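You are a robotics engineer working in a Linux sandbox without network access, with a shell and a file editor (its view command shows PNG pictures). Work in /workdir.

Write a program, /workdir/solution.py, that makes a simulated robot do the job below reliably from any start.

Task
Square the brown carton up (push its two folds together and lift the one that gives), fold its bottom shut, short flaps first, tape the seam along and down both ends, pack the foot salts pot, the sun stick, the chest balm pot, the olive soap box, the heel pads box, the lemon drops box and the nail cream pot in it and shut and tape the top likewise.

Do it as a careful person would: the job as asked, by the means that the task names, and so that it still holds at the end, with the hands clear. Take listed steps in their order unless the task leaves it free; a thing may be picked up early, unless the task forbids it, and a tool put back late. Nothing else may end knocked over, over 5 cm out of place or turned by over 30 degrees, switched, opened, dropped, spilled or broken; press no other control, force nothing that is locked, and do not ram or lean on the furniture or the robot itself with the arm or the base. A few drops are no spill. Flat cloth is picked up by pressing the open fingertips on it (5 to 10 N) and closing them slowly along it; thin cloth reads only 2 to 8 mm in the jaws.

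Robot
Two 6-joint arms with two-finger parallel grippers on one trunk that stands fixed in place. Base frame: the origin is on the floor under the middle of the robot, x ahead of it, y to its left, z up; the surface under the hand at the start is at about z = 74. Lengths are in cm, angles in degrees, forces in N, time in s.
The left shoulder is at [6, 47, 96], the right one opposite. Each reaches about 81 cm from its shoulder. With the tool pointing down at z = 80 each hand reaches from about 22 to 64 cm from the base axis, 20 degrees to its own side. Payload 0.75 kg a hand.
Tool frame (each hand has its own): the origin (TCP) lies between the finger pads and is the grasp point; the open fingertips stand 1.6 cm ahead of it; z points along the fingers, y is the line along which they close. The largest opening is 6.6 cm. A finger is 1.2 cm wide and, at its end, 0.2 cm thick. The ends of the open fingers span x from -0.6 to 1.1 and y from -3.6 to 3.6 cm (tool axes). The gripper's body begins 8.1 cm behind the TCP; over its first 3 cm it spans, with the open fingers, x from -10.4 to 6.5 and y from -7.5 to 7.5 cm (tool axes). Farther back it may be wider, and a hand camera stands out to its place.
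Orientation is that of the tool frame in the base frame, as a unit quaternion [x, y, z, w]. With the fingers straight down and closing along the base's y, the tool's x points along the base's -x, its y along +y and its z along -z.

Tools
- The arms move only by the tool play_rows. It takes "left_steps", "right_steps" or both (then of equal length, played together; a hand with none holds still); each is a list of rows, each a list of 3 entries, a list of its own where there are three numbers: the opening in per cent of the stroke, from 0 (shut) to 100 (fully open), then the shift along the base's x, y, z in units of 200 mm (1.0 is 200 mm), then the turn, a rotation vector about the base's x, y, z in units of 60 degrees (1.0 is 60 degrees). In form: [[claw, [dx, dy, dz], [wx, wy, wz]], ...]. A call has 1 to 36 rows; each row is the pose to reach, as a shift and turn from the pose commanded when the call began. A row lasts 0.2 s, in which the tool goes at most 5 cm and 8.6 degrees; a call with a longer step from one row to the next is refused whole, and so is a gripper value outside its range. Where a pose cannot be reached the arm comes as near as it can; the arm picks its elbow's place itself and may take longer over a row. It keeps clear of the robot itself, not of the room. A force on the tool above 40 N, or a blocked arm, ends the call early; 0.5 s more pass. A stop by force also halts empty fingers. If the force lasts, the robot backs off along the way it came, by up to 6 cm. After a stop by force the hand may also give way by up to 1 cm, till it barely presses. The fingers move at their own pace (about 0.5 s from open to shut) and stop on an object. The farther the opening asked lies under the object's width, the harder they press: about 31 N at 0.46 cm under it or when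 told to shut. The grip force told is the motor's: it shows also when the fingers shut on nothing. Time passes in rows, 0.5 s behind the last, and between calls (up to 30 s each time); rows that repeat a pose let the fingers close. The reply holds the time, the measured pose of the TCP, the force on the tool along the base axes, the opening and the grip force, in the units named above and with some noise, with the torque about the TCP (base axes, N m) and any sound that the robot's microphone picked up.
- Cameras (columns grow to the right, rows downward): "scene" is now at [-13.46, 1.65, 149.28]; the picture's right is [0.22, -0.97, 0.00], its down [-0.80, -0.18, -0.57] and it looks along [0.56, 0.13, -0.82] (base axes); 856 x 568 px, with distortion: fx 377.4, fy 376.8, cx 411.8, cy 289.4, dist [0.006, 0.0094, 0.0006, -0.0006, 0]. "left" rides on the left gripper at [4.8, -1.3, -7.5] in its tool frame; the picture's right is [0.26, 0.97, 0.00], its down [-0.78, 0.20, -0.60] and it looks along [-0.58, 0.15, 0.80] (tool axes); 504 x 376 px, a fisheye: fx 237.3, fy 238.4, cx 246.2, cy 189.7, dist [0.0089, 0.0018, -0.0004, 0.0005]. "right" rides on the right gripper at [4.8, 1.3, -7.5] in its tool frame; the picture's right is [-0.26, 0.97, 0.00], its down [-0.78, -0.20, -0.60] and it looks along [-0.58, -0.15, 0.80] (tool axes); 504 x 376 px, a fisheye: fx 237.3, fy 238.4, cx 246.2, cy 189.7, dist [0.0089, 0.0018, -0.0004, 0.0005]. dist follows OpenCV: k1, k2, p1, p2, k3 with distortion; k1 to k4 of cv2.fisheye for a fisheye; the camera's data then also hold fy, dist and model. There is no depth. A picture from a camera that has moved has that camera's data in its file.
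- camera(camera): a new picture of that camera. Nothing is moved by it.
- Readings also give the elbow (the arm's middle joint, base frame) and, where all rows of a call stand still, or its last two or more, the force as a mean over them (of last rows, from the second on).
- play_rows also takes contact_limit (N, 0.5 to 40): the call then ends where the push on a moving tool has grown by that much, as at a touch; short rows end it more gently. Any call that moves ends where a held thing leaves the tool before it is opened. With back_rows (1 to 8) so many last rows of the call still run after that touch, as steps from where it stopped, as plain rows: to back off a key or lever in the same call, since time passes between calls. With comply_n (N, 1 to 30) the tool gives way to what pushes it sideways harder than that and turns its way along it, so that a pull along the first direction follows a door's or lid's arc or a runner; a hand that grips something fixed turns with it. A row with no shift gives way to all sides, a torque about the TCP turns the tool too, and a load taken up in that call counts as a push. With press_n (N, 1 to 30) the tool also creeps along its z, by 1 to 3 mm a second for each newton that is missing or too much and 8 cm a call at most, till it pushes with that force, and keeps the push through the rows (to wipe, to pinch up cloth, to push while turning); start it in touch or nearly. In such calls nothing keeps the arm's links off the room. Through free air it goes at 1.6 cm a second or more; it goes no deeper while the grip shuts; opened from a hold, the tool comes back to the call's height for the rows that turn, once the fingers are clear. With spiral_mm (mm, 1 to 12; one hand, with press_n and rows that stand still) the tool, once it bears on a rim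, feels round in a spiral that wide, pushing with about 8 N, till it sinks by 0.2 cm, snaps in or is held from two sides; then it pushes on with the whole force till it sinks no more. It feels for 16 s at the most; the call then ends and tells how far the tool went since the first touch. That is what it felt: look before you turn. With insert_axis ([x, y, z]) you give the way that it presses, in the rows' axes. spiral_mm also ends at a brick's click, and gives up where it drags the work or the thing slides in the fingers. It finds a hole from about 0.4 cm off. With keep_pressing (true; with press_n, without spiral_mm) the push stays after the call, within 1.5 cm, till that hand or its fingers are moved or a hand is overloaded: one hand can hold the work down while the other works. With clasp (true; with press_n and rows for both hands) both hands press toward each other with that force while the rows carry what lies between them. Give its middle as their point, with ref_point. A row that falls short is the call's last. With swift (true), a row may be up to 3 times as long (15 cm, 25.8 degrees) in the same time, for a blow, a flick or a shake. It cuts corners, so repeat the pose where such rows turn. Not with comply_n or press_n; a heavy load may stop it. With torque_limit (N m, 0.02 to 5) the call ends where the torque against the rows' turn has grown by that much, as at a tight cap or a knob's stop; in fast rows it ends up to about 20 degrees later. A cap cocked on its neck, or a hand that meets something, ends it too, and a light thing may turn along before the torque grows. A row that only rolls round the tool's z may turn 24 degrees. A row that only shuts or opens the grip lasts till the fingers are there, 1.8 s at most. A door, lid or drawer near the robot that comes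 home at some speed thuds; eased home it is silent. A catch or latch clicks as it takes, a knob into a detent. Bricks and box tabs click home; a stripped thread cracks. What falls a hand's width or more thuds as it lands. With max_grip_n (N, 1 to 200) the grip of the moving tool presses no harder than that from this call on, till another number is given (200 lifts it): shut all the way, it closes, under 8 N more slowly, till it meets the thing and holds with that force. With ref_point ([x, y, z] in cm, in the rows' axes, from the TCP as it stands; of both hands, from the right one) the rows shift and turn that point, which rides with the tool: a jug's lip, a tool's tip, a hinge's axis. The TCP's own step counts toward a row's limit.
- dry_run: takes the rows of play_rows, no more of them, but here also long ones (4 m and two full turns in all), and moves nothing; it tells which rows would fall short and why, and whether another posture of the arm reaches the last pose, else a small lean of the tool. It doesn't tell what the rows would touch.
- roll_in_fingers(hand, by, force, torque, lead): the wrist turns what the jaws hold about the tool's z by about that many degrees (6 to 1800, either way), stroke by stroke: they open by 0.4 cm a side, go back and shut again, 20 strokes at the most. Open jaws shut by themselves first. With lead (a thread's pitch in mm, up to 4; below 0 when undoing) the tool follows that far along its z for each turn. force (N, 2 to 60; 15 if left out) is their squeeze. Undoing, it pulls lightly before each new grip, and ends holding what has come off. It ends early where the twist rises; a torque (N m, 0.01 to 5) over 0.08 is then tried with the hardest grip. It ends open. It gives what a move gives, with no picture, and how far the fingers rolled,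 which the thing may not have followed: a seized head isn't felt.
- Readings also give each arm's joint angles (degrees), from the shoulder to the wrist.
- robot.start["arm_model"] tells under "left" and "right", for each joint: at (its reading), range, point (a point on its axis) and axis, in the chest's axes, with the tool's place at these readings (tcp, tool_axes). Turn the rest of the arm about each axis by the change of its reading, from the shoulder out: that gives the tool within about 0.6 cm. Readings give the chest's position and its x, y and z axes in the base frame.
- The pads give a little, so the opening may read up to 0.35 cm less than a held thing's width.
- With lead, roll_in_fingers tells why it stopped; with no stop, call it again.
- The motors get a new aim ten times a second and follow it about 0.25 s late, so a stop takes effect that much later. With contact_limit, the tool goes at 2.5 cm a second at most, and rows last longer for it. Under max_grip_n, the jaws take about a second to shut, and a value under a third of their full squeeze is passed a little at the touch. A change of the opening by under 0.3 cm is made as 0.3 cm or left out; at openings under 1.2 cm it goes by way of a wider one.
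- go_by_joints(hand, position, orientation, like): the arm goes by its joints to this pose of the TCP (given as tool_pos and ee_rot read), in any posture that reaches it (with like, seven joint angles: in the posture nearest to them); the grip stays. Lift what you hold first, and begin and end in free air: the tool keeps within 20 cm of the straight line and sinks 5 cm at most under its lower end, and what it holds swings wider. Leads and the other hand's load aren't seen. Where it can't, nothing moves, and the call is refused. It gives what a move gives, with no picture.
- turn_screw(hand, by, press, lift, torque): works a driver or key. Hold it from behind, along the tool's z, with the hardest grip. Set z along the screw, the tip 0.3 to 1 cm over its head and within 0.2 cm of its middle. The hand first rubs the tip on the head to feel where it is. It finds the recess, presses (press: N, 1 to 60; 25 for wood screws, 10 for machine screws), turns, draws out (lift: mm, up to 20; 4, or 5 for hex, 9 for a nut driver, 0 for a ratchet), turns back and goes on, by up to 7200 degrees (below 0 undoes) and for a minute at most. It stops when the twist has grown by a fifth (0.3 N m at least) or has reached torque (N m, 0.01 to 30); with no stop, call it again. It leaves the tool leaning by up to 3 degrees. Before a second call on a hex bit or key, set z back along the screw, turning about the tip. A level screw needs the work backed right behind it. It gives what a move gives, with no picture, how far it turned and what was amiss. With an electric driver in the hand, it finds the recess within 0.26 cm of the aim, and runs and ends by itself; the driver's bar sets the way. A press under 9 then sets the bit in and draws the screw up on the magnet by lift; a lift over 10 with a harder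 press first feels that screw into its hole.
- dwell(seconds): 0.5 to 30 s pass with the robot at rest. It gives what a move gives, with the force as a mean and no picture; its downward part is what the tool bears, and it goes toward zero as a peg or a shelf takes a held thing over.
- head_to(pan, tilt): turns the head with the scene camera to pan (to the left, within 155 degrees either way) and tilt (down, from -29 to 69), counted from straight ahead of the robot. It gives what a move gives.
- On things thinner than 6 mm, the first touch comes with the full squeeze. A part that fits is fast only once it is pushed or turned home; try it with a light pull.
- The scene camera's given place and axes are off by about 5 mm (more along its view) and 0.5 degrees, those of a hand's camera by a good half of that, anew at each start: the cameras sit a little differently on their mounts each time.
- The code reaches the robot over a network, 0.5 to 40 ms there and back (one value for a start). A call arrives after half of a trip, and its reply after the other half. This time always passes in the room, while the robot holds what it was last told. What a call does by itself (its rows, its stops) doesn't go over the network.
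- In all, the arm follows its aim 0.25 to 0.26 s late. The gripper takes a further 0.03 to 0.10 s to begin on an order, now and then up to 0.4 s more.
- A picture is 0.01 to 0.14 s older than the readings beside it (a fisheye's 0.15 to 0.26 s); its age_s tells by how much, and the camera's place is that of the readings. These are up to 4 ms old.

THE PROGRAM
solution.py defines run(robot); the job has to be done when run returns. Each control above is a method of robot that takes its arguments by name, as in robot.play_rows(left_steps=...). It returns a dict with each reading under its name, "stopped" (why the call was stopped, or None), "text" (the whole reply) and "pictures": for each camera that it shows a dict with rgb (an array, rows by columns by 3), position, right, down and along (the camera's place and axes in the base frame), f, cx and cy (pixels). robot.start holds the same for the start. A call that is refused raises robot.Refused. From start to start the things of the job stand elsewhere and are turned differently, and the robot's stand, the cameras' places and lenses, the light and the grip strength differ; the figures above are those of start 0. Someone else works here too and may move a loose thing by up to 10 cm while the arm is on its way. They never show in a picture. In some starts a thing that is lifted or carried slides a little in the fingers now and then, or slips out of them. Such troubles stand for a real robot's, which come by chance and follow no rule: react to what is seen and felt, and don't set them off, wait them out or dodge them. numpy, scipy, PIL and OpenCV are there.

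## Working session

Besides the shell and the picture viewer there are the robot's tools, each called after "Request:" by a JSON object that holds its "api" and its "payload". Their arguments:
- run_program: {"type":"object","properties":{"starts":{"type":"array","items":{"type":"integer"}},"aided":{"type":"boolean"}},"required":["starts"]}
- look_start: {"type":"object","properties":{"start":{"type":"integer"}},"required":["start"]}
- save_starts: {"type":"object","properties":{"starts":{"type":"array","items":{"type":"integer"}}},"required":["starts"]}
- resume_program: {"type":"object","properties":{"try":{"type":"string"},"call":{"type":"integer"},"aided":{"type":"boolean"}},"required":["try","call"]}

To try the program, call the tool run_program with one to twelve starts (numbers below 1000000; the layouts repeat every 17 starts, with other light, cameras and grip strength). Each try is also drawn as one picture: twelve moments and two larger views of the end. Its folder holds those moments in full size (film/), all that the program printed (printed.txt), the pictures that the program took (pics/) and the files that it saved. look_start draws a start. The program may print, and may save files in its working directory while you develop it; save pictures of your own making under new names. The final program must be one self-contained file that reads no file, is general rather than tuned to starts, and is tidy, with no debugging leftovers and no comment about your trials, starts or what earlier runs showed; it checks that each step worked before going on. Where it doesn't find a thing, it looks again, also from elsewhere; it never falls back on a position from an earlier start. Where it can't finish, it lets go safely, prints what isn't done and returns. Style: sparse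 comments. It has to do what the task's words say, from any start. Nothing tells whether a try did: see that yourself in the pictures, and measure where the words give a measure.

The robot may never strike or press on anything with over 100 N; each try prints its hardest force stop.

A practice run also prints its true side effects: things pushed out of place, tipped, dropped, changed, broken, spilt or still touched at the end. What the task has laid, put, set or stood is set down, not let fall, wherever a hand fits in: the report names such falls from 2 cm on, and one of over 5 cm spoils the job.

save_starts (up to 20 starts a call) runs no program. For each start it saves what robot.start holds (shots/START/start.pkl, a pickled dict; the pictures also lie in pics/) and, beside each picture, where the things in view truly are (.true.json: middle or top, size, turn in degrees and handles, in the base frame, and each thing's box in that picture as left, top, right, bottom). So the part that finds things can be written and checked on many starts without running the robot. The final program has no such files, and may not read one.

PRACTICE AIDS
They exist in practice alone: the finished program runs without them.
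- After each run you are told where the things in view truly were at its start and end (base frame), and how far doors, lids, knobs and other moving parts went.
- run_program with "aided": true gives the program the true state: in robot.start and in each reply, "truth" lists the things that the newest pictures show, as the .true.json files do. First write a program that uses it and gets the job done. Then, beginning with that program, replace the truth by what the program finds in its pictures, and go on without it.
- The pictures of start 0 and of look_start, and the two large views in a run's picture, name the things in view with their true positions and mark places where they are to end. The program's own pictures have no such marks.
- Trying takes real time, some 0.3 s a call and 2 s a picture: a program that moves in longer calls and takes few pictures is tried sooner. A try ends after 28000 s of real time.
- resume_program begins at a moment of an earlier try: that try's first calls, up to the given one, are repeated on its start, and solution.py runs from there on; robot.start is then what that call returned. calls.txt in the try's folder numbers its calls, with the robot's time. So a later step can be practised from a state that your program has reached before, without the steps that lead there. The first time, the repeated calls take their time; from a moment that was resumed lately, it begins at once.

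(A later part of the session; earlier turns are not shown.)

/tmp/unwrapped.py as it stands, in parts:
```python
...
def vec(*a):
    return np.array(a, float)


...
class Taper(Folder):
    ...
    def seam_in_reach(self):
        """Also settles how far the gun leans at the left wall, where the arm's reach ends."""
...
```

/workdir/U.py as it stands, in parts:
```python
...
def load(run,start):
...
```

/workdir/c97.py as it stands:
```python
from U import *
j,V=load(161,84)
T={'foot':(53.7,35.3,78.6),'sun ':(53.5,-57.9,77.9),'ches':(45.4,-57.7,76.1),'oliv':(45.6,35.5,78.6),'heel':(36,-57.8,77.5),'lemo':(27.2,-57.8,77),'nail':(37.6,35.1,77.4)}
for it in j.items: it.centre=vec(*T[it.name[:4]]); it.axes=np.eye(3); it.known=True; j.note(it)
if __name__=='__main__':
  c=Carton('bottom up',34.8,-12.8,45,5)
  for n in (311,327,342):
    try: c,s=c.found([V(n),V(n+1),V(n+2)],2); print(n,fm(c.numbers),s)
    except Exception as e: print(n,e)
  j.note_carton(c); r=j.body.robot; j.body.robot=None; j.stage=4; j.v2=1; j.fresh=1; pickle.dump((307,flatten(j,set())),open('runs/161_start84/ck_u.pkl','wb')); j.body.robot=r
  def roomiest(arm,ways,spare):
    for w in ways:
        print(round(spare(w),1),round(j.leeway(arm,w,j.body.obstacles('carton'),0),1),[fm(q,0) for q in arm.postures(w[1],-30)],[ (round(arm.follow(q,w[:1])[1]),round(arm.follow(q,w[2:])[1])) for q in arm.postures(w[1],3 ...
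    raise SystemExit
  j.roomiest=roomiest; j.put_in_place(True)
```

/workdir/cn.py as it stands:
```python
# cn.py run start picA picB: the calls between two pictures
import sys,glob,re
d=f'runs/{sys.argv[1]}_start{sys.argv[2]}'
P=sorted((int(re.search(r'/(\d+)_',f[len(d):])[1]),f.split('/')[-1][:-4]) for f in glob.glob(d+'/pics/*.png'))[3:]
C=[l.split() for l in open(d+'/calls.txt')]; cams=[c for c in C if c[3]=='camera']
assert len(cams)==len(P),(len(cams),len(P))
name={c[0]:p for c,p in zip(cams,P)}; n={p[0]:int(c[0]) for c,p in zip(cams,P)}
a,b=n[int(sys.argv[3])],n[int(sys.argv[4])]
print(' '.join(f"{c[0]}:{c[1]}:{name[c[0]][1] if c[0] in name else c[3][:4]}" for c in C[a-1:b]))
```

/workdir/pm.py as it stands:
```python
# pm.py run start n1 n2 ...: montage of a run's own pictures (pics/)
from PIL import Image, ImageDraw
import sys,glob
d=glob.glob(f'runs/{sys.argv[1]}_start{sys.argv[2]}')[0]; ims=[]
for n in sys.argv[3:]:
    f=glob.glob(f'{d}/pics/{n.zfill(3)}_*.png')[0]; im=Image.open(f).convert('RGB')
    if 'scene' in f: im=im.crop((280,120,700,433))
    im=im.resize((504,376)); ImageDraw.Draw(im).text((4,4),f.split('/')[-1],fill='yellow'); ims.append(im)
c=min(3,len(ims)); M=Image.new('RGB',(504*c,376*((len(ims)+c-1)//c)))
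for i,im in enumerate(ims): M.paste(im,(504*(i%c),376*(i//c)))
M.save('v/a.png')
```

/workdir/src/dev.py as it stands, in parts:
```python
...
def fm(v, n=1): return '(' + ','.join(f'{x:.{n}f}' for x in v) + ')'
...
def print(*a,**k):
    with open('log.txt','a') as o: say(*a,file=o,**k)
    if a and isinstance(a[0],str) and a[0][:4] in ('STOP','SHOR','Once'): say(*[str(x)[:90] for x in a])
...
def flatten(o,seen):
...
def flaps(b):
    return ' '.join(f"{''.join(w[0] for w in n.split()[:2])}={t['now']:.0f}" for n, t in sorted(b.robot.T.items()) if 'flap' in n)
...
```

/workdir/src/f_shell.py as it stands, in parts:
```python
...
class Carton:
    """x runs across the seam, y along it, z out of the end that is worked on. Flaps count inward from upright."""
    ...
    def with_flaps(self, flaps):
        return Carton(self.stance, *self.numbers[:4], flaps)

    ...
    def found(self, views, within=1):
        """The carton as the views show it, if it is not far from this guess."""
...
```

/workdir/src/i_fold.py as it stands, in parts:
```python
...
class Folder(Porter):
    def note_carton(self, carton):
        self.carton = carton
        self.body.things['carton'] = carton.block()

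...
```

Request:
{"api": "resume_program", "payload": {"try": "161_start84", "call": 307, "aided": true}}

```text
start 84: the program ran to its end; ended at 512 s after 31 calls; force stops 0; side effects: none; picture: runs/162_start84/film.png
truly, at the start (base frame, cm): brown carton middle [42.5, 1.0, 75.1], turned -90.0 degrees; foot salts pot middle [64.9, 20.9, 76.2], turned 83.0 degrees; brown carton inside top [38.0, 1.0, 82.7], turned -90.0 degrees; sun stick middle [65.3, -14.8, 75.7], turned -92.0 degrees; chest balm pot middle [59.3, -4.7, 77.0], turned -84.0 degrees; olive soap box middle [44.5, 25.8, 78.6], turned -173.0 degrees; heel pads box middle [53.6, -30.3, 78.4], turned 52.0 degrees; lemon drops box middle [30.8, -34.2, 77.9], turned 11.0 degrees; nail cream pot middle [35.2, 22.0, 77.4], turned 6.0 degrees; brown carton back bottom flap middle [33.6, -14.0, 76.0], turned to 0.0 degrees (shut 90.0, open 0.0); brown carton left bottom flap middle [34.0, 4.5, 75.7], turned to 0.0 degrees (shut 90.0, open 0.0); brown carton left wall middle [42.5, 4.5, 75.7], turned to 2.0 degrees (shut 90.0, open 0.0); brown carton back wall middle [42.5, -14.0, 76.0], turned to 178.0 degrees (shut 90.0, open 0.0); brown carton front bottom flap middle [33.6, 1.0, 75.1], turned to 0.0 degrees (shut 90.0, open 0.0); packing board middle [42.5, -6.5, 74.4], turned -90.0 degrees; brown carton left top flap middle [51.0, 4.5, 75.7], turned to 0.0 degrees (shut 90.0, open 0.0)
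truly, at the end (base frame, cm): brown carton middle [29.6, -18.2, 87.5], turned -45.0 degrees; foot salts pot middle [53.7, 35.3, 78.6], turned -98.0 degrees; brown carton inside top [35.0, -12.7, 92.0], turned -45.0 degrees; sun stick middle [53.5, -57.9, 77.9], turned 164.0 degrees; chest balm pot middle [45.4, -57.7, 76.1], turned -113.0 degrees; olive soap box middle [45.6, 35.5, 78.6], turned 1.0 degrees; heel pads box middle [36.0, -57.8, 77.5], turned 0.0 degrees; lemon drops box middle [27.2, -57.8, 77.0], turned 1.0 degrees; nail cream pot middle [37.6, 35.1, 77.4], turned 125.0 degrees; brown carton front bottom flap middle [29.5, -18.3, 96.4], turned to -2.6 degrees (shut 90.0, open 0.0); brown carton left bottom flap middle [27.6, -5.5, 96.0], turned to 0.0 degrees (shut 90.0, open 0.0); brown carton right bottom flap middle [43.5, -21.2, 96.0], turned to 0.0 degrees (shut 90.0, open 0.0); brown carton back bottom flap middle [41.6, -8.5, 96.4], turned to -1.4 degrees (shut 90.0, open 0.0); brown carton left wall middle [27.6, -5.5, 87.5], turned to 83.4 degrees (shut 90.0, open 0.0); brown carton right wall middle [43.5, -21.2, 87.5], turned to 83.4 degrees (shut 90.0, open 0.0); brown carton back wall middle [41.5, -8.5, 87.5], turned to 96.6 degrees (shut 90.0, open 0.0)
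truly, parts that move: brown carton back bottom flap turns from 90 (shut) to 0 (open) degrees: 0 at the start, -14 to 0.1 on the way, -1.4 at the end; brown carton left bottom flap turns from 90 (shut) to 0 (open) degrees: 0 at the start, 0 to 0 on the way, 0 at the end; brown carton left wall turns from 90 (shut) to 0 (open) degrees: 2 at the start, 2 to 135 on the way, 83.4 at the end; brown carton back wall turns from 90 (shut) to 0 (open) degrees: 178 at the start, 45 to 178 on the way, 96.6 at the end; brown carton front bottom flap turns from 90 (shut) to 0 (open) degrees: 0 at the start, -17.3 to 0.7 on the way, -2.6 at the end; brown carton left top flap turns from 90 (shut) to 0 (open) degrees: 0 at the start, 0 to 0 on the way, 0 at the end; brown carton back top flap turns from 90 (shut) to 0 (open) degrees: 0 at the start, -0.1 to 1.1 on the way, 1.1 at the end; brown carton front top flap turns from 90 (shut) to 0 (open) degrees: 0 at the start, -0.6 to 1.5 on the way, -0.6 at the end
308 left 0 0.0 25.7
[0.0, 0.0, 0.0, 0.0]
314 left 6.59 6.59 0.1
315 right 0 0.0 26.0
[0.0, 0.0, 0.0, 0.0]
321 right 6.59 6.55 0.1
327 right 0 0.22 32.7
[0.22, 0.22, 0.22, 0.22]
337 right 4 4.03 0.1
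True
```

```bash
cd /workdir; python fin.py 161 73 74 75 76 77 78 79 80 81 82 83; ls runs/161_start74/pics | grep png | sed 's/.png//; s/_scene/s/; s/_left/l/; s/_right/r/' | sort -n | awk '$1+0>330' | tr '\n' ' '
```

```text
331s 345s 346l 347r 359s 360l 361r 378s 379l 380r 397s 398l 399r 411s 412l 413r 430s 431l 438s 439l 447s 448r 452s 453r 461s 475s 481s 482r 488s 489l 490r 491s 494l 497r 507s 508r 512s 513r 521s 534s 540s 541r 547s 548l 549r 550s 553l 556r 577s 578l 579r 592s 593l 594r 608s 609l 610r 617l 624l 636r 644r 645s 653r 661l 667l 679r 687r 688s 697r 703r 710r 711s 718r 723r 729r 730s 739r 746l 753l 765r 773r 774s 783r 790l 797l 810r 817r 818s 827r 833r 840r 841s 850r 865s 866l 867r 883s 884l 891s 892l 900s 901r 905s 906r 913s 927s 933s 934r 940s 941l 942r 943s 946l 949r 958s 959r 964s 965r 972s 985s 990s 991r 997s 998l 999r 1000s 1003l 1006r 1016s 1017r 1021s 1022r 1031s 1045s 1051s 1052r 1058s 1059l 1060r 1061s 1064l 1067r 1077s 1078r 1082s 1083r 1090s 1103s 1108s 1109r 1115s 1116l 1117r 1118s 1121l 1124r 1134s 1135r 1139s 1140r 1148s 1161s 1167s 1168r 1174s 1175l 1176r 1177s 1180l 1183r 1196s 1197l 1198r 1199s 1202l 1205r 1215s 1216r 1221s 1222r 1231s 1244s 1249s 1250r 1256s 1257l 1258r 1259s 1262l 1265r 1275s 1276r 1280s 1281r 1289s 1302s 1308s 1309r 1315s 1316l 1317r 1318s 1321l 1324r 
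```

View /workdir/v/a.png

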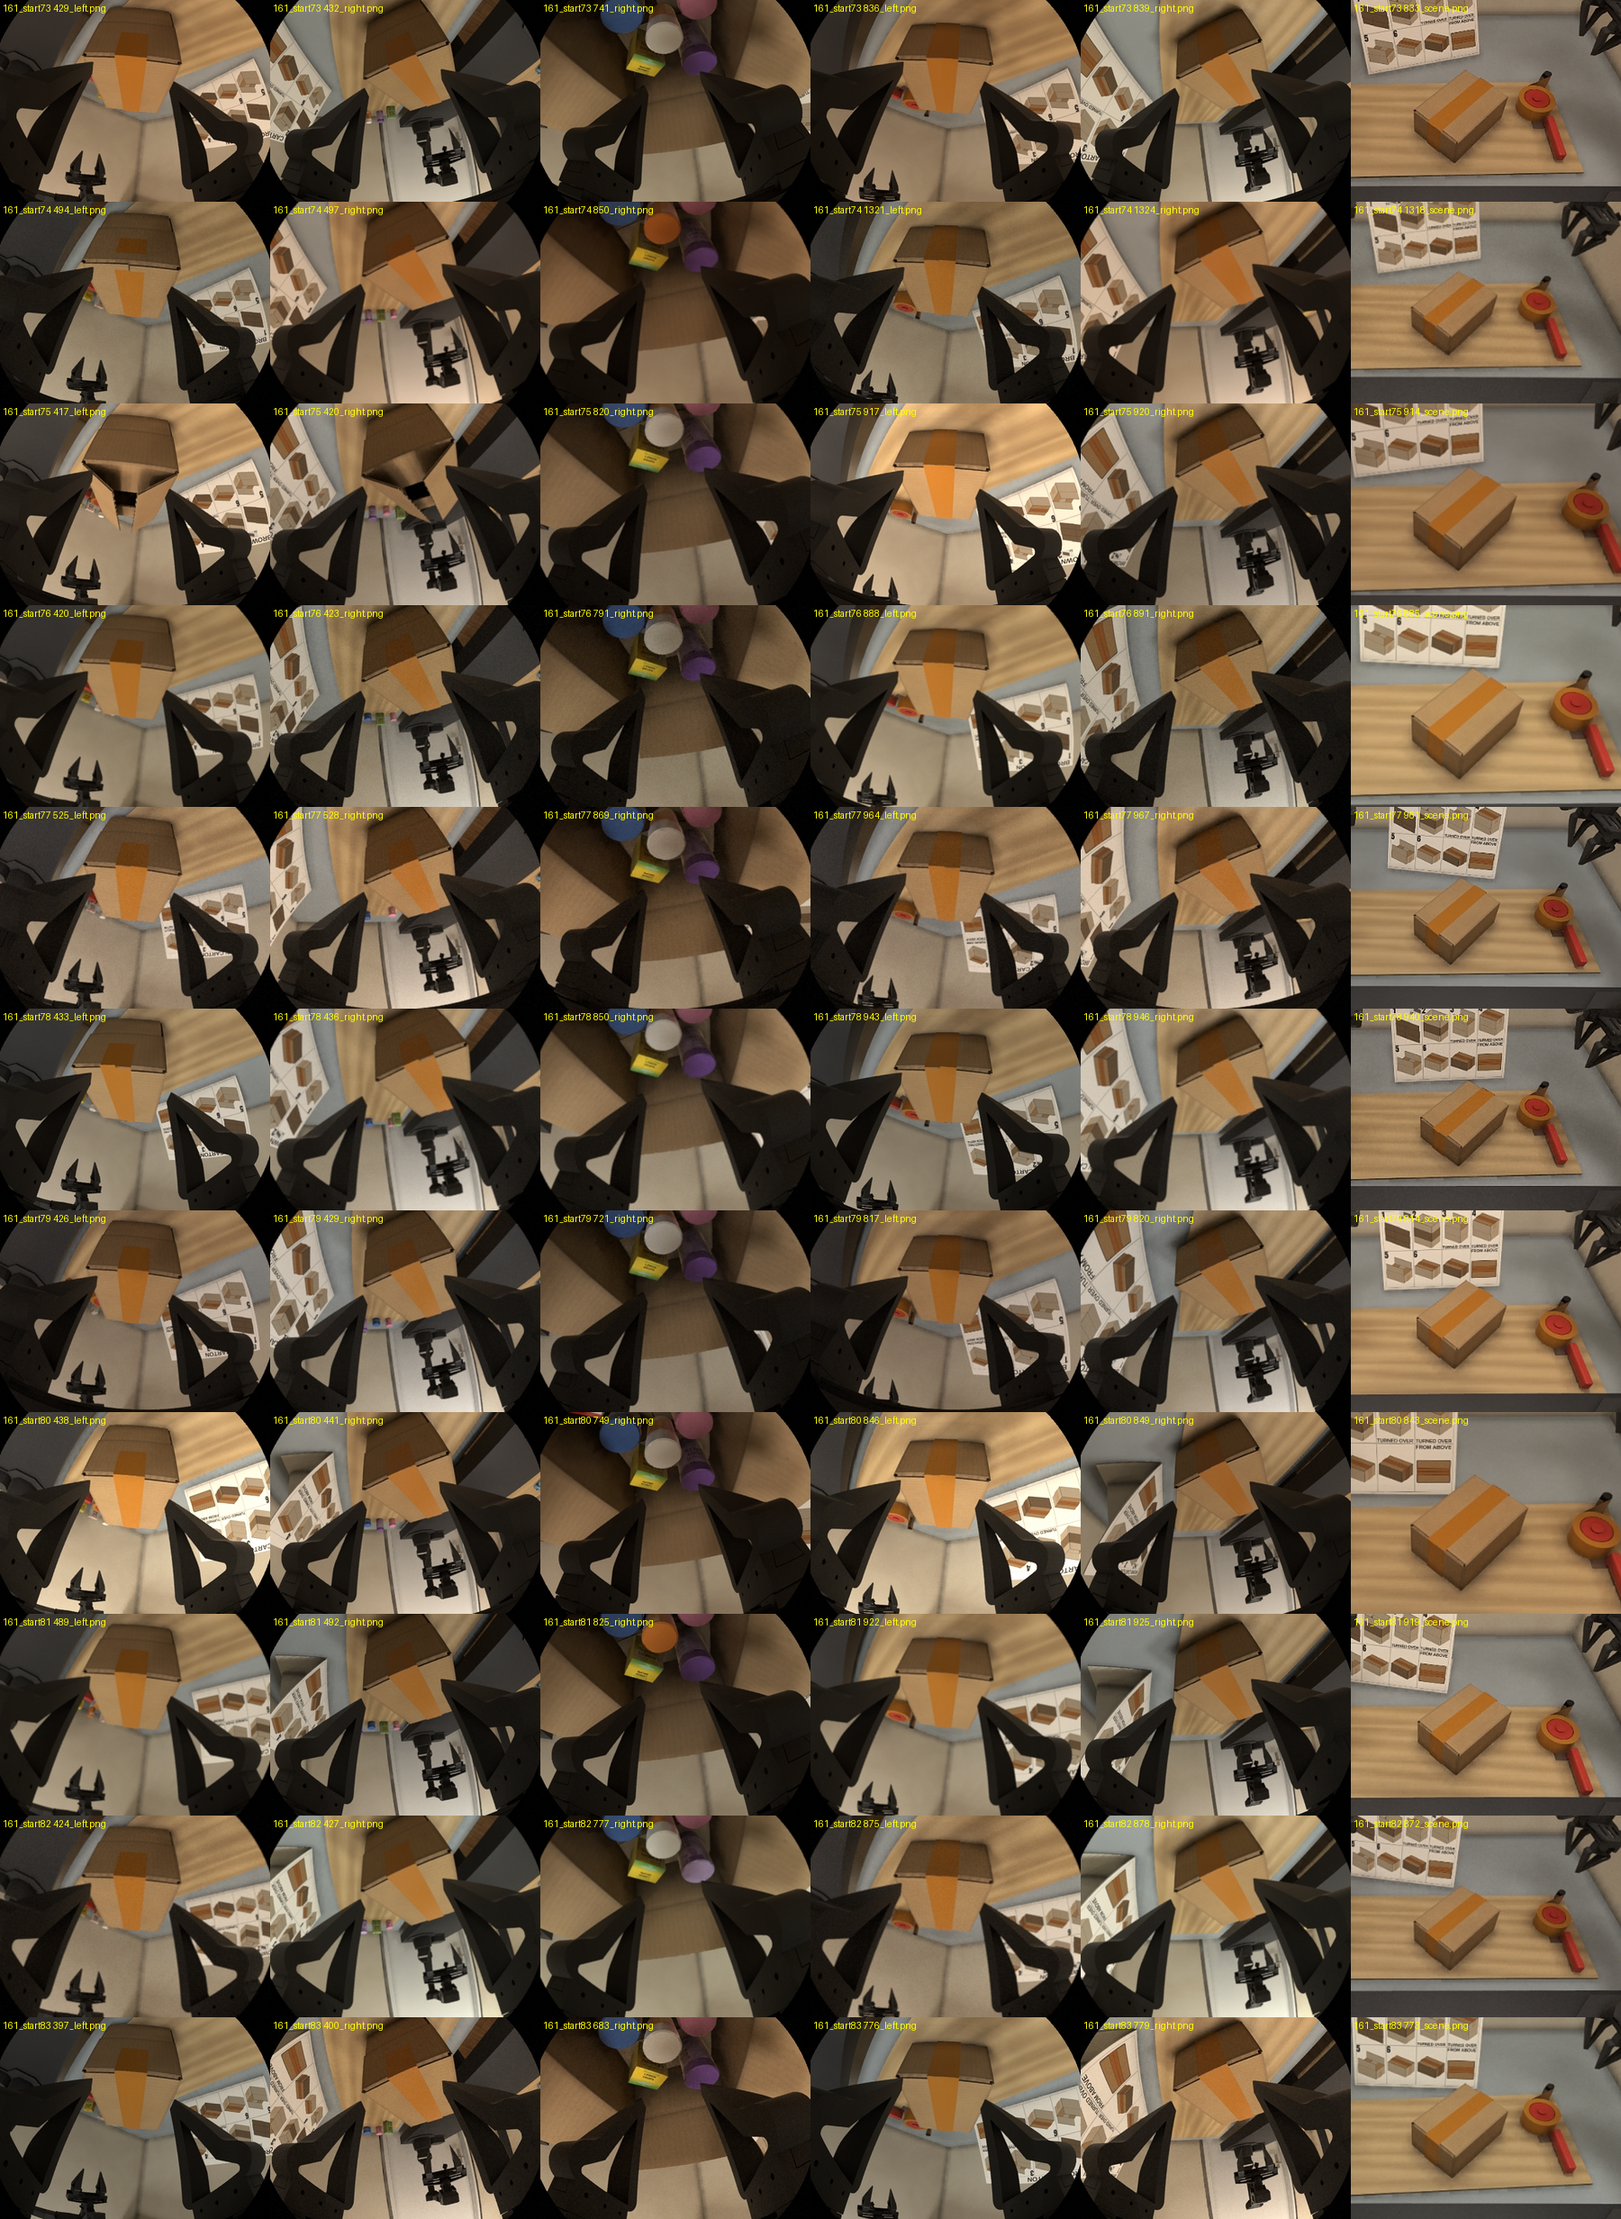

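```bash
cd /workdir; cat src/f_shell.py; cat > c98.py <<'E'
from c97 import *
c,s=Carton('bottom up',34.8,-12.8,45,10).found([V(311),V(312),V(313)],1); c=c.with_flaps((-4,c.flaps[1],-4,c.flaps[3]))
for n in (327,342,354,366):
    c,s=c.found([V(n),V(n+1),V(n+2)],1); print(n,fm(c.numbers),s)
E
python c98.py; python pm.py 161 74 553 946 949 1003 1006 1064 1121 1180 1262
```

```text
# ---------------------------------------------------------------- the carton's shape, and finding it in pictures

WIDE, LONG, FLAP = 7.7, 11.2, 7.65
FAR, LEFT, NEAR, RIGHT = range(4)
HINGES, INSET = vec(5.09, 4.68, 5.09, 4.68), vec(.2, .5, .2, .5)
CARTON_FLOOR = BOARD + .8
DOWN_ALREADY = 74
PLATFORM = vec((18.8, -99, 83.3), (18.8, 99, 83.3), (-50, 99, 83.3), (-50, -99, 83.3))


def hidden(points, eye, panels):
    """Which points lie behind any of these rectangles."""
    corner, u, v = panels[:, 0], panels[:, 1] - panels[:, 0], panels[:, 3] - panels[:, 0]
    normal, rays = np.cross(u, v), points - eye
    t = ((corner - eye) * normal).sum(1) / (rays @ normal.T + 1e-9)
    hit = eye + t[..., None] * rays[:, None] - corner
    inside = [np.abs((hit * side).sum(2) / (side * side).sum(1) - .5) < .5 for side in (u, v)]
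    return (inside[0] & inside[1] & (t > 0) & ((1 - t) * np.linalg.norm(rays, axis=1)[:, None] > .7)).any(1)


class Carton:
    """x runs across the seam, y along it, z out of the end that is worked on. Flaps count inward from upright."""

    def __init__(self, stance, x, y, yaw, skew=0, flaps=(0, 0, 0, 0)):
        self.stance, self.numbers = stance, vec(x, y, yaw, skew, *flaps)
        self.place, self.yaw, self.skew, self.flaps = self.numbers[:2], yaw, skew, self.numbers[4:]
        self.R = rz(yaw) @ ry(-90 * (stance == 'lying'))
        self.centre = vec(x, y, BOARD + {'lying': .2 + WIDE * cos(skew), 'bottom up': 12.75, 'upright': 5.25}[stance])
        self.top = self.centre + HINGES[LEFT] * self.R[:, 2]

    @property
    def shut(self):
        return self.flaps.min() > 80

    def at(self, pose):
        """The true pose for one that is given from the middle between the short flaps' hinges."""
        return Pose(self.top + self.R @ pose.p, self.R @ pose.R, pose.grip, pose.push and (self.R @ pose.push[0], pose.push[1]))

    def panels(self):
        """The corners of the four flaps, the four walls and, while they are open, the other end's flaps."""
        halves = vec((WIDE * cos(self.skew), -WIDE * sin(self.skew), 0), (0, LONG, 0))
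        start = vec((1, -1), (1, 1), (-1, 1), (-1, -1)) @ halves
        end = np.roll(start, -1, 0)
        along = (end - start) / np.linalg.norm(end - start, axis=1)[:, None]
        up = np.outer(HINGES, Z)
        a, b = start + along * INSET[:, None], end - along * INSET[:, None]
        out = FLAP * (np.outer(cos(self.flaps), Z) + sin(self.flaps)[:, None] * np.cross(Z, along))
        panels = [(a + up, b + up, b + up + out, a + up + out), (start - up, end - up, end + up, start + up)]
        if self.stance != 'upright':
            panels.append((a - up, b - up, b - up - FLAP * Z, a - up - FLAP * Z))
        return self.centre + np.concatenate([np.stack(corners, 1) for corners in panels]) @ self.R.T

    def encloses(self, points):
        within = np.abs((points[..., :2] - self.place) @ self.R[:2, :2]) < (WIDE, LONG)
        return within.all(-1) & (self.stance == 'upright')

    def block(self):
        corners = (self.panels.reshape(-1, 3) - self.centre) @ self.R
        low, high = corners.min(0) - .2, corners.max(0) + .2
        return Block(self.centre + self.R @ (low + high) / 2, self.R, (high - low) / 2)

    def flap_block(self, flap):
        a, b, c, d = self.panels[flap]
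        return Block((a + c) / 2, frame(d - a, b - a), vec(.2, math.dist(a, b) / 2, math.dist(a, d) / 2))

    def sketch(self, view, flaps=range(4)):
        """Its edges as a view shows them, with those of these flaps only."""
        blend, panel, kind = outline(len(self.panels))
        points = np.einsum('npc,ncx->npx', blend, self.panels[panel])
        shown = ~hidden(points[:, 1], view.p, np.vstack([self.panels, [PLATFORM]]))
        return sketch(view, Edges(points, kind), shown & ((panel > 3) | np.isin(panel, flaps)))

    def changed(self, by):
        x, y, yaw, skew, *flaps = self.numbers + by
        return Carton(self.stance, x, y, yaw, skew, flaps)

    def with_flaps(self, flaps):
        return Carton(self.stance, *self.numbers[:4], flaps)

    def likeness(self, view, flap):
        """How well a view bears out this flap: edges round it, and none across its face."""
        a, b, c, d = self.panels[flap]
        rim = edges([(d, c, EITHER, 5), (a, d, EITHER, 3), (b, c, EITHER, 3)])
        face = a + np.linspace(.12, .88, 5)[:, None, None] * (b - a) + np.linspace(.12, .9, 14)[:, None] * (d - a)
        drawn, pixels = sketch(view, rim, ~hidden(rim.points[:, 1], view.p, self.panels)), view.project(face)
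        seen = ~hidden(face.reshape(-1, 3), view.p, self.panels).reshape(5, -1) * sample(view.clear, pixels)
        steps = (np.linalg.norm(np.diff(sample(view.tone, pixels), axis=1), axis=2) * seen[:, 1:] * seen[:, :-1]).max(1)
        facing = min(1, 4 * abs(unit(np.cross(b - a, d - a)) @ unit(view.p - c)))
        off = np.arange(-4, 4.1, .5) * math.dist(view.p, c) / view.focal[0]
        expected = drawn.shown * sample(view.clear, drawn.pixels[:, 1])
        edge = (responses(drawn, 4)[1] * np.exp(-off ** 2 / .18)).max(1) - .4 * expected
        return edge.sum() - facing * (steps ** 2 / (steps ** 2 + .02)).sum()

    def gapes(self, views):
        """Whether the views show a long flap standing open."""
        best = [sum(self.changed((angle - self.flaps[flap]) * np.eye(8)[4 + flap]).likeness(view, flap) for view in views)
                for flap in (FAR, NEAR) for angle in range(16, 61, 3)]  #D print('gapes', max(best))
        return max(best) > 1.5

    def taped(self, view):
        """At which places, from the right wall to the left wall, a view shows tape on both sides of the seam."""
        along = np.r_[-14.2, -12.8, np.linspace(-10, 10, 9), 12.8, 14.2]
        down = (np.abs(along) - LONG - .15).clip(0)
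        middles = self.top + np.column_stack([0 * along, along - np.sign(along) * down, .55 - down]) @ self.R.T
        normals = np.where(down[:, None] > 0, np.outer(np.sign(along), self.R[:, 1]), Z)
        pixels = view.project(middles[:, None] + np.outer((-5.6, -.7, .7, 5.6), self.R[:, 0]))
        orange, clear = sample(cv2.blur(view.tone, (3, 3)), pixels)[..., 1:].sum(2), sample(view.clear, pixels) > 0
        card = np.where(clear, orange, np.inf)[:, ::3].min(1)
        facing = ((view.p - middles) * normals).sum(1) > .25 * np.linalg.norm(view.p - middles, axis=1)
        return facing & clear[:, 1:3].all(1) & (orange[:, 1:3].min(1) > card + .25)

    def fitted(self, views, spread, flaps=range(4), reach=24):
        """The carton near this one that suits the views best, and the share of its edges that they show."""
        free = np.flatnonzero(spread)

        def model(x):
            carton = self.changed(x @ np.eye(8)[free])
            return [carton.sketch(view, flaps) for view in views]

        x, score = search(model, np.zeros(len(free)), vec(*spread)[free], reach)
        return self.changed(x @ np.eye(8)[free]), score.sum()

    def with_flaps_found(self, views):
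        """A short flap that was down can't have risen while a long one leans over it."""
        carton = self
        for flap in (NEAR, LEFT, RIGHT, FAR, NEAR):
            latched = flap in (LEFT, RIGHT) and self.flaps[flap] > DOWN_ALREADY and carton.flaps[NEAR] > 25
            angles = range(82 if latched else int(min(self.flaps[flap], 0)) - 16, 101, 2)
            options = [carton.changed((angle - carton.flaps[flap]) * np.eye(8)[4 + flap]) for angle in angles]
            scores = [sum(option.likeness(view, flap) for view in views) - abs(option.flaps[flap] - self.flaps[flap]) / 60 for option in options]
            carton = options[int(np.argmax(scores))]
        return carton

    def found(self, views, within=1):
        """The carton as the views show it, if it is not far from this guess."""
        lying = self.stance == 'lying'
        loose = not lying and not self.shut
        spread = (2.5, 2.5, 6, 12 if lying else 4 * (self.stance != 'upright'), 0, 0, 0, 0)
        starts = [(0, 0, 0)] + [np.multiply(way, (5, 5, 14)) * within for way in itertools.product((-1, 0, 1), repeat=3)
                                if 0 < np.abs(way).sum() <= within]
        fits = [self.changed((*start, 0, 0, 0, 0, 0)).fitted(views, spread, range(4 * (not loose))) for start in starts]
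        carton = max(fits, key=lambda fit: fit[1])[0]
        if loose:
            carton = carton.with_flaps_found(views)
        return carton.fitted(views, (.6, .6, 2, spread[3] / 2) + (4 * loose,) * 4, reach=6)


@functools.cache
def outline(count):
    """The pieces of the edges of so many panels: how each is blended from its panel's corners, the panel, the kind."""
    corner, lines, panel = np.eye(4), [], []
    for i in range(count):
        across = 4 if i % 2 else 6
        sides = ((0, 1, across), (1, 2, 3), (2, 3, across)) if i // 4 == 1 else ((1, 2, 2), (2, 3, across), (3, 0, 2))
        lines += [(corner[a], corner[b], EITHER, n) for a, b, n in sides]
        panel += [i] * sum(n for _, _, n in sides)
    blend, kind = edges(lines)
    return blend, np.array(panel), kind
327 (36.9,-10.0,41.0,17.3,42.5,2.3,-13.4,-9.7) 74.71240884376053
342 (36.3,-10.5,36.9,13.2,60.0,1.9,-19.2,-6.5) 70.93445332315754
354 (36.3,-10.4,37.3,13.2,63.7,1.8,-18.6,-5.6) 69.8916761842162
366 (33.8,-12.0,21.9,-1.8,-0.9,0.1,-2.6,-0.2) 117.54592437438201
```

View /workdir/v/a.png

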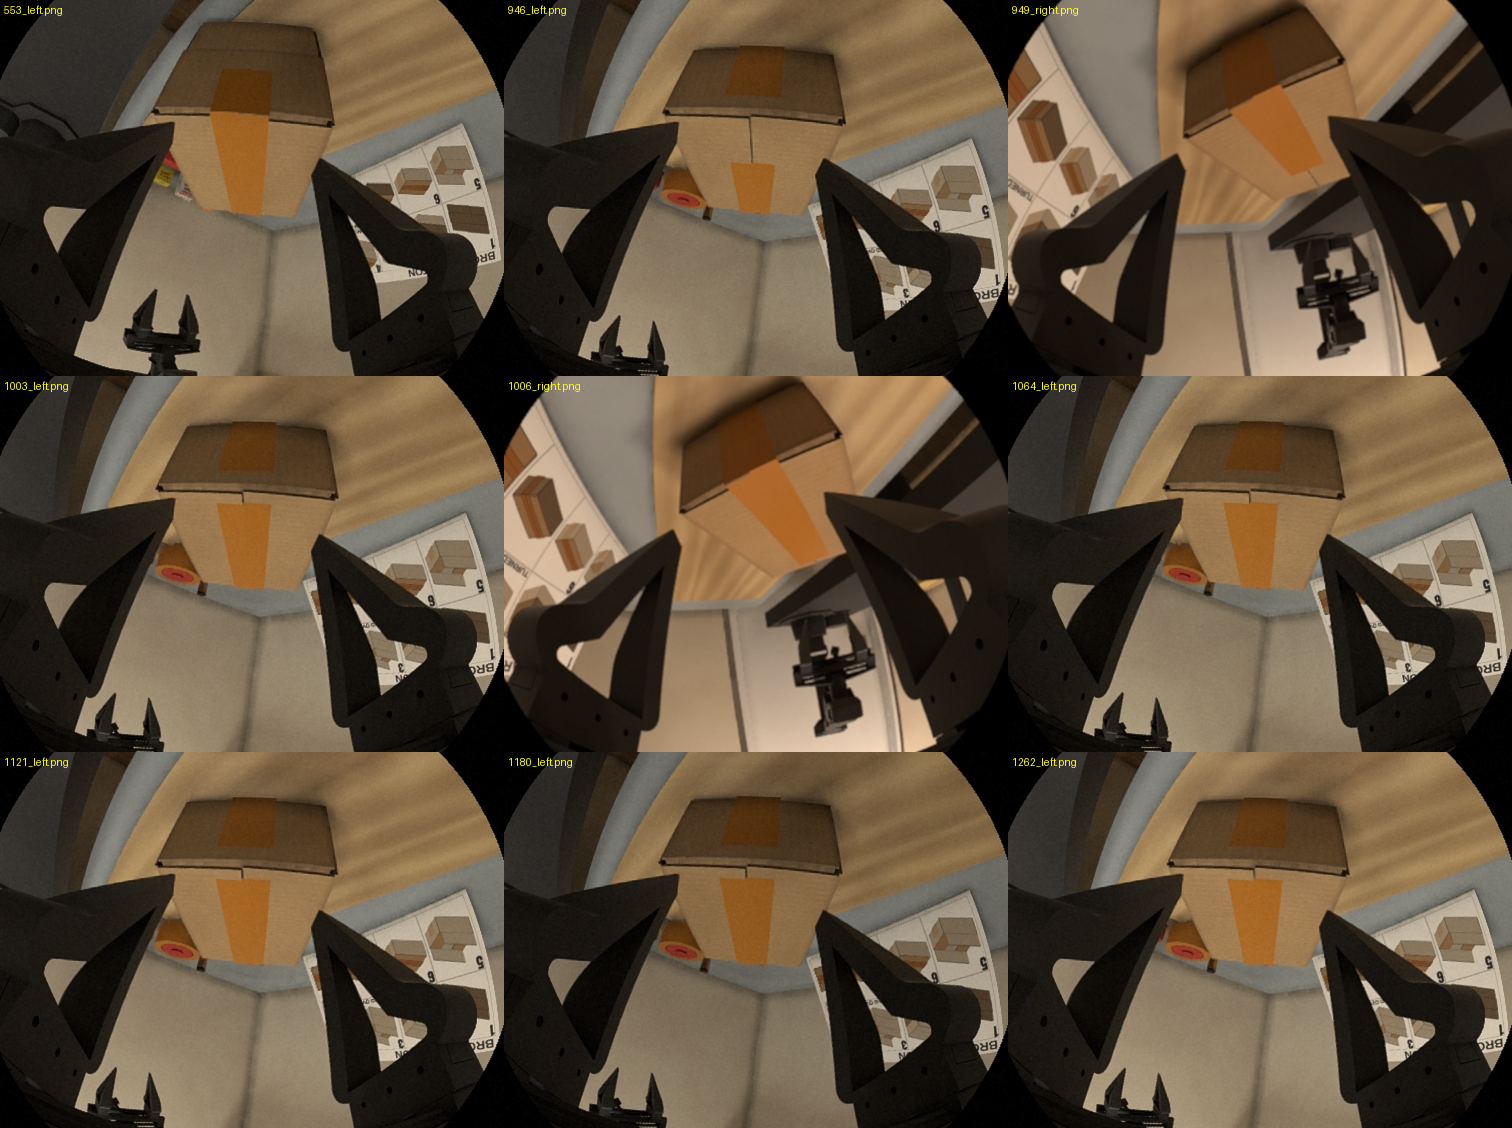

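```bash
cd /workdir; sed -n '1,/^def raising_way/p' src/j_tape.py | head -40; sed -n '/^class Taper/,/def seam_in_reach/p' src/j_tape.py; grep -n "def find_hold" -A26 src/f_jgun.py; python - <<'E'
import glob,re,collections
import numpy as np
S=collections.defaultdict(list)
for f in glob.glob('/workdir/runs/1[1-5]*/log.txt'):
    for l in open(f):
        m=re.match(r'\d+ seen \((.*?)\) (\d+)',l)
        if m:
            v=list(map(float,m[1].split(','))); k=('up' if v[0]>38.5 else 'bot')+(' shut' if min(v[4:])>80 else ' half' if max(v[4:])>70 else ' open'); S[k].append(int(m[2]))
for k,v in sorted(S.items()): print(k,len(v),np.percentile(v,(0,5,25,50,75,100)))
E
```

```text
# ---------------------------------------------------------------- the tape gun

ROLLER, HANDLE, NOSE, BALANCE = vec(13.75, -5, 77.8), vec(-4.3, -1.85, 77.8), vec(15.5, -5, BOARD), vec(3.2, -1, 77.6)
DROOP, DANGLING, GUN_WEIGHT = 40, 25.2, 4.2
BRUSHED = *GUN_PARTS, 'carton'
GUN_BALLS = vec(*((3.75 + 3 * cos(a), .95 + 3 * sin(a), 77.8, 2.9) for a in range(0, 360, 45)), (13.75, -5, 77.8, 2.6),
                (11, -1, 77.8, 2.8), *((x, -1.85, 77.8, 2) for x in (-14, -11, -8)))
DANGLING_BALLS = vec((0, 0, -4, 2), (0, 0, -13, 5), (0, 0, -22, 3))
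HANGING_EDGES = joined(
    ring(3.75, .95, 80.2, 5.3, 14, STEP), ring(3.75, .95, 80.2, 3.6, 12, EITHER), ring(14, -5, 80.3, 1.4, 6, STEP),
    edges([((-15, -2.8, 76.4), (-3, -2.8, 76.4), STEP, 6), ((-15, -1, 79.1), (-9, -1, 79.1), STEP, 3),
           ((-15.4, -1, 76.6), (-15.4, -1, 79), STEP, 1)]))

# The roller's place along the seam and its height, the gun's lean, and the push along and down.
# On the left wall, a lean under 45 degrees brings the blade to the tape.
BESIDE = (-18, 1, 8)
TO_THE_WALL = ((-14.5, -4.2, 15), (-12.5, -4.2, 15, 4), (-11.8, -4.2, 15, 9), (-11.8, -3, 15, 9))
UP_THE_WALL = ((-11.8, 0, 15, 9), (-12.5, 1, 15, 3))
ONTO_THE_TOP = ((-12.3, 3, 15), (-9.5, 3.2, 25), (-9.5, 1.8, 30, 0, 8), (-8.5, 1.8, 30, 3, 8), (-3, 1.8, 30, 3, 8))
ALONG_THE_TOP = ((7, 1.7, 36, 3, 8), (12.6, 1.5, 48, 3, 8))
ROUND_THE_EDGE = ((13.5, 2.6, 54), (15, 1.5, 66), (14.6, -1.6, 68))
DOWN_THE_WALL = ((13.5, -1.1, 68), (12.2, -.9, 68, -9), (12.2, -2.4, 68, -9, 3))
CUT, TAIL = ((12.2, 0, 68, -9), (12.2, 0, 38, -8), (14, 0, 38)), 2.2
AWAY = ((18, -2, 35), (17, 7, 25))

# How far above the raising way the gun comes down again, so that its nose doesn't meet the board steeply.
LANDING = 3, 3, 3, 2, 1.3, 1

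# Steps for over_flaps that make room for the roller.
BESIDE_THE_SEAM = (HOLDING, (-1, 2.5, 2.8), (5.5, 0, 2.8), (5.5, 0, .9), (5.5, 0, .9, 20))


def gun_hold(droop):
    """The tool's pose as seen from the roller, when the gun droops so far in the jaws."""
    return Pose(HANDLE - ROLLER, ry(-droop) @ rz(180) @ DOWN, 0)


def raising_way(gun, roll, aside):
class Taper(Folder):
    def rolling(self, y, z, lean, along=0, down=0):
        lean = min(lean, self.steepest)
        G, hold = rx(-lean) @ rz(180) @ ry(90), self.gun_hold
        push = (vec(0, along, -down), -hold.p @ hold.R) if along or down else None
        return self.carton.at(Pose(vec(max(0, lean - 38) / 75, y, z) + G @ hold.p, G @ hold.R, 0, push))

    def roller(self):
        """Where the roller is on the carton."""
        tool, hold = self.right.pose, self.gun_hold
        return (tool.p - tool.R @ hold.R.T @ hold.p - self.carton.top) @ self.carton.R

    def see_gun(self, expected):
        views = [self.body.look(), self.body.look(self.right), *self.gun_views]
        gun, trust = find_gun(views, self.floor, self.body.things['carton'], expected)
        self.note_gun(gun if trust > 1 else None, self.gun_views)
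        return self.gun

    def with_gun(self, way, **how):
        """Moves the hand that holds the tape gun."""
        body, arm = self.body, self.right
        done = body.move(arm, way, **how)
        if not done:
            body.grip(arm, 0)
        if arm.opening < 1.5:
            arm.empty()
            self.note_gun(None)
            raise Failed('the tape gun slipped')
        if not done:
            raise Failed('the tape gun was stopped')

    def roll(self, steps, speed=.8):
        """Returns the sounds that it made. After a stop it goes on slowly, and without a push."""
        self.body.sounds, way = [], [self.rolling(*step) for step in steps]
        try:
            self.with_gun(way, speed=speed, spin=5, hold=1)
        except Failed:
            if not self.right.load:
                raise
            nearest = np.argmin([math.dist(pose.p, self.right.pose.p) for pose in way])
            self.with_gun([pose._replace(push=None) for pose in way[nearest:]], speed=.6, spin=3, hold=1)
        heard = list(self.body.sounds)  #D gunlog(self, steps[-1])
        return heard

    def seam_in_reach(self):
bot half 80 [ 64.    66.95  75.    91.5  109.25 125.  ]
bot open 116 [ 83.  106.5 118.  123.  128.  137. ]
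bot shut 87 [ 46.   65.3  74.   80.   98.  106. ]
up half 17 [56.  67.2 71.  74.  75.  91. ]
up open 56 [ 92.   98.5 112.  118.  122.  131. ]
up shut 49 [46.  61.4 71.  88.  90.  94. ]
```

```bash
cd /workdir; ls *.md *.txt 2>/dev/null; grep -n "def find_hold" -A26 src/*.py | cut -d- -f3- ; for f in $(ls -t runs/1[3-5]*/log.txt | head -40); do grep -h "(12.6, 1.5, 48\|(14.6, -1.6\|(-3, 1.8" $f | cut -c1-140 | head -3; done | head -24; python cn.py 161 74 411 482; cat > c99.py <<'E'
from U import *
j,V=load(161,74); print(j.left.offset,j.right.offset,j.body.head)
c=Carton('bottom up',34.8,-12.8,45,5,(-4,22,-4,22)).found([V(411),V(412),V(413)]); print(fm(c[0].numbers),c[1]); c=c[0]
for n,g in ((447,c.with_flaps((90,)*4)),(507,c.with_flaps((90,)*4)),*[(n,Carton('upright',41.3,-12,43,0,(90,)*4)) for n in (900,958,1016,1077,1134,1215,1275)]):
    d=g.found([V(n),V(n+1)]); j.note_carton(d[0]); print(n,fm(d[0].numbers[:4]),round(d[1]),j.seam_in_reach(),j.steepest)
for it in j.items: it.centre=vec(40,45,78); it.known=True
j.note_carton(c); j.body.robot=None; j.stage=4; j.v2=1; j.fresh=1
import subprocess
n=int(subprocess.getoutput('python cn.py 161 74 413 413').split(':')[0]); pickle.dump((n,flatten(j,set())),open('runs/161_start74/ck_u.pkl','wb'))
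E
python c99.py
```

```text
src/j_tape.py:140:def find_hold(view, tool, hold):
    """How the gun hangs in the jaws, if it is near this hold."""
    def changed(x):
        R = turn((0, x[3], x[4]))
        return hold._replace(p=hold.p - x[:3], R=R @ hold.R)

    def model(x):
        held = changed(x)
        points = (HANGING_EDGES.points - ROLLER - held.p) @ held.R @ tool.R.T + tool.p
        return [sketch(view, HANGING_EDGES._replace(points=points))]

    x, score = best_search(model, [(.8, 0, 0, droop, 0) for droop in (0, -8, 8)], (1, .2, .5, 4, 1.5), 12)
    return changed(x) if score.sum() > 7 else None


class Taper(Folder):
    def rolling(self, y, z, lean, along=0, down=0):
        lean = min(lean, self.steepest)
        G, hold = rx(-lean) @ rz(180) @ ry(90), self.gun_hold
        push = (vec(0, along, -down), -hold.p @ hold.R) if along or down else None
        return self.carton.at(Pose(vec(max(0, lean - 38) / 75, y, z) + G @ hold.p, G @ hold.R, 0, push))

    def roller(self):
        """Where the roller is on the carton."""
        tool, hold = self.right.pose, self.gun_hold
        return (tool.p - tool.R @ hold.R.T @ hold.p - self.carton.top) @ self.carton.R

381 (-3, 1.8, 30, 3, 8) read(0.1,-2.0,1.3) true(-0.2,-4.5,1.8) lean36 side-0 droop38 box(0.3,-0.3) bb=90 fb=90 lb=90 rip rip
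384 (12.6, 1.5, 48, 3, 8) read(-0.6,15.4,-0.8) true(-0.7,15.6,-1.8) lean38 side-1 droop38 box(0.3,-0.3) bb=90 fb=90 lb=90 rip rip rip rip
386 (14.6, -1.6, 68) read(0.5,14.7,-1.2) true(0.3,14.4,-2.1) lean64 side-0 droop38 box(0.3,-0.3) bb=90 fb=90 lb=90
371 (-3, 1.8, 30, 3, 8) read(-0.3,-2.5,1.6) true(-0.8,-4.1,1.8) lean35 side-1 droop39 box(0.2,-0.1) bb=90 fb=90 lb=90 rip rip
374 (12.6, 1.5, 48, 3, 8) read(-1.0,15.3,-0.9) true(-1.6,15.3,-1.5) lean41 side-1 droop38 box(0.2,-0.1) bb=90 fb=90 lb=90 rip rip rip rip
376 (14.6, -1.6, 68) read(0.2,14.5,-0.7) true(-0.3,14.0,-1.2) lean66 side-0 droop39 box(0.2,0.0) bb=90 fb=90 lb=90
632 (-3, 1.8, 30, 3, 8) read(-0.1,-2.6,1.8) true(-0.4,-4.0,1.8) lean33 side0 droop40 box(-0.5,0.4) bb=90 fb=90 lb=90 rip rip
635 (12.6, 1.5, 48, 3, 8) read(-0.6,15.0,-0.4) true(-1.2,14.7,-0.8) lean41 side-1 droop39 box(-0.6,0.3) bb=90 fb=90 lb=90 rip rip rip rip
637 (14.6, -1.6, 68) read(0.4,14.5,-1.0) true(-0.1,14.0,-1.3) lean59 side-0 droop40 box(-0.6,0.3) bb=90 fb=90 lb=90
414 (-3, 1.8, 30, 3, 8) read(0.4,-2.0,1.9) true(-0.0,-2.8,1.8) lean32 side1 droop37 box(0.2,-0.0) bb=90 fb=90 lb=90 rip rip
417 (12.6, 1.5, 48, 3, 8) read(-0.3,16.1,-0.6) true(-0.6,15.9,-1.2) lean41 side1 droop37 box(0.2,-0.0) bb=90 fb=90 lb=90 rip rip rip
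419 (14.6, -1.6, 68) read(0.9,15.2,-0.4) true(0.4,14.6,-0.7) lean67 side0 droop36 box(0.2,-0.0) bb=90 fb=90 lb=90
507 (-3, 1.8, 30, 3, 8) read(0.0,-2.3,1.5) true(-1.0,-4.1,1.8) lean35 side-0 droop41 box(0.6,0.8) bb=90 fb=90 lb=90 rip rip
510 (12.6, 1.5, 48, 3, 8) read(-0.7,15.2,-0.6) true(-1.6,15.1,-1.4) lean41 side-1 droop41 box(0.4,0.7) bb=90 fb=90 lb=90 rip rip rip rip
512 (14.6, -1.6, 68) read(0.6,14.6,-0.5) true(-0.5,14.3,-1.2) lean66 side-0 droop41 box(0.4,0.7) bb=90 fb=90 lb=90
422 (-3, 1.8, 30, 3, 8) read(0.1,-2.5,1.7) true(0.2,-4.2,1.8) lean34 side1 droop40 box(0.0,0.3) bb=90 fb=90 lb=90 rip rip
425 (12.6, 1.5, 48, 3, 8) read(-0.6,15.5,-0.9) true(-0.6,15.0,-1.3) lean41 side-0 droop40 box(-0.1,0.3) bb=90 fb=90 lb=90 rip rip rip rip
427 (14.6, -1.6, 68) read(0.5,14.5,-0.9) true(0.5,13.9,-1.2) lean66 side0 droop39 box(-0.1,0.3) bb=90 fb=90 lb=90
415 (-3, 1.8, 30, 3, 8) read(0.3,-2.2,2.0) true(0.1,-2.7,1.8) lean31 side1 droop37 box(0.3,-0.1) bb=90 fb=90 lb=90 rip rip
418 (12.6, 1.5, 48, 3, 8) read(-0.5,15.7,-0.3) true(-0.5,15.3,-0.9) lean41 side0 droop37 box(0.4,-0.0) bb=90 fb=90 lb=90 rip rip rip rip
420 (14.6, -1.6, 68) read(0.6,14.7,-0.2) true(0.6,13.7,-1.1) lean66 side1 droop37 box(0.4,-0.0) bb=90 fb=90 lb=90
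399 (-3, 1.8, 30, 3, 8) read(-0.1,-2.7,1.4) true(-0.1,-4.6,1.7) lean36 side0 droop40 box(-0.1,0.2) bb=90 fb=90 lb=90 rip rip
402 (12.6, 1.5, 48, 3, 8) read(-0.9,15.1,-1.0) true(-1.3,15.2,-1.9) lean41 side-1 droop39 box(-0.2,0.2) bb=90 fb=90 lb=90 rip rip rip rip
404 (14.6, -1.6, 68) read(0.4,14.6,-1.1) true(-0.2,14.3,-2.0) lean65 side-1 droop39 box(-0.1,0.2) bb=90 fb=90 lb=90
371:565.9:411_scene 372:566.3:412_left 373:566.6:413_right 374:571.3:play 375:572.4:go_b 376:573.7:play 377:574.4:play 378:577.2:play 379:577.9:play 380:578.6:play 381:579.5:play 382:585.9:play 383:590.2:play 384:594.0:play 385:596.0:play 386:597.1:go_b 387:600.0:play 388:600.7:play 389:601.0:430_scene 390:601.4:431_left 391:607.9:play 392:608.6:play 393:609.4:play 394:610.1:play 395:616.2:play 396:619.5:play 397:619.8:438_scene 398:620.2:439_left 399:621.6:play 400:625.3:play 401:626.5:play 402:627.6:play 403:628.9:play 404:631.2:play 405:632.0:play 406:632.3:447_scene 407:632.6:448_right 408:636.3:play 409:637.0:play 410:637.7:play 411:638.0:452_scene 412:638.4:453_right 413:642.9:play 414:644.1:play 415:647.2:play 416:648.3:play 417:650.0:play 418:655.0:play 419:655.7:play 420:656.0:461_scene 421:657.6:play 422:658.5:play 423:660.6:play 424:662.6:play 425:668.1:play 426:672.6:play 427:678.7:play 428:682.9:play 429:685.0:play 430:689.1:play 431:691.5:play 432:696.2:play 433:696.5:475_scene 434:701.1:play 435:701.9:play 436:707.0:play 437:708.3:play 438:709.6:play 439:710.0:481_scene 440:710.3:482_right
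   [2.23] [1.28] (34.6,-42.3,77.3) [np.float64(4.16), np.float64(4.15), np.float64(3.9), np.float64(3.89)]
  outline (47.2,-39.1,-0.3) 25.140725082680238
  outline (47.0,-38.9,0.3,-0.3,2.0,0.1) 25.23809968806858
logger gunseen AttributeError("'Fake' object has no attribute 'T'")
[-0.46  0.01 -0.7   4.17 -0.36  2.32] [ 1.29  0.34  0.32 -7.22  1.6  -3.47] [-0.09 -0.6   0.64  0.15  0.47 -0.26]
(35.0,-13.3,44.7,4.0,0.3,24.1,4.3,25.5) 109.13289584461747
447 (35.3,-14.4,44.1,-0.5) 62 True 68
507 (35.3,-14.3,43.5,-1.1) 57 True 68
900 (41.6,-11.7,45.9,0.0) 59 True 68
958 (41.6,-11.8,45.1,0.0) 53 True 68
1016 (41.6,-11.8,45.2,0.0) 53 True 68
1077 (41.5,-11.7,44.6,0.0) 54 True 68
1134 (41.5,-11.7,44.6,0.0) 53 True 68
1215 (41.4,-11.7,44.4,0.0) 54 True 68
1275 (41.4,-11.6,44.8,0.0) 53 True 68
```

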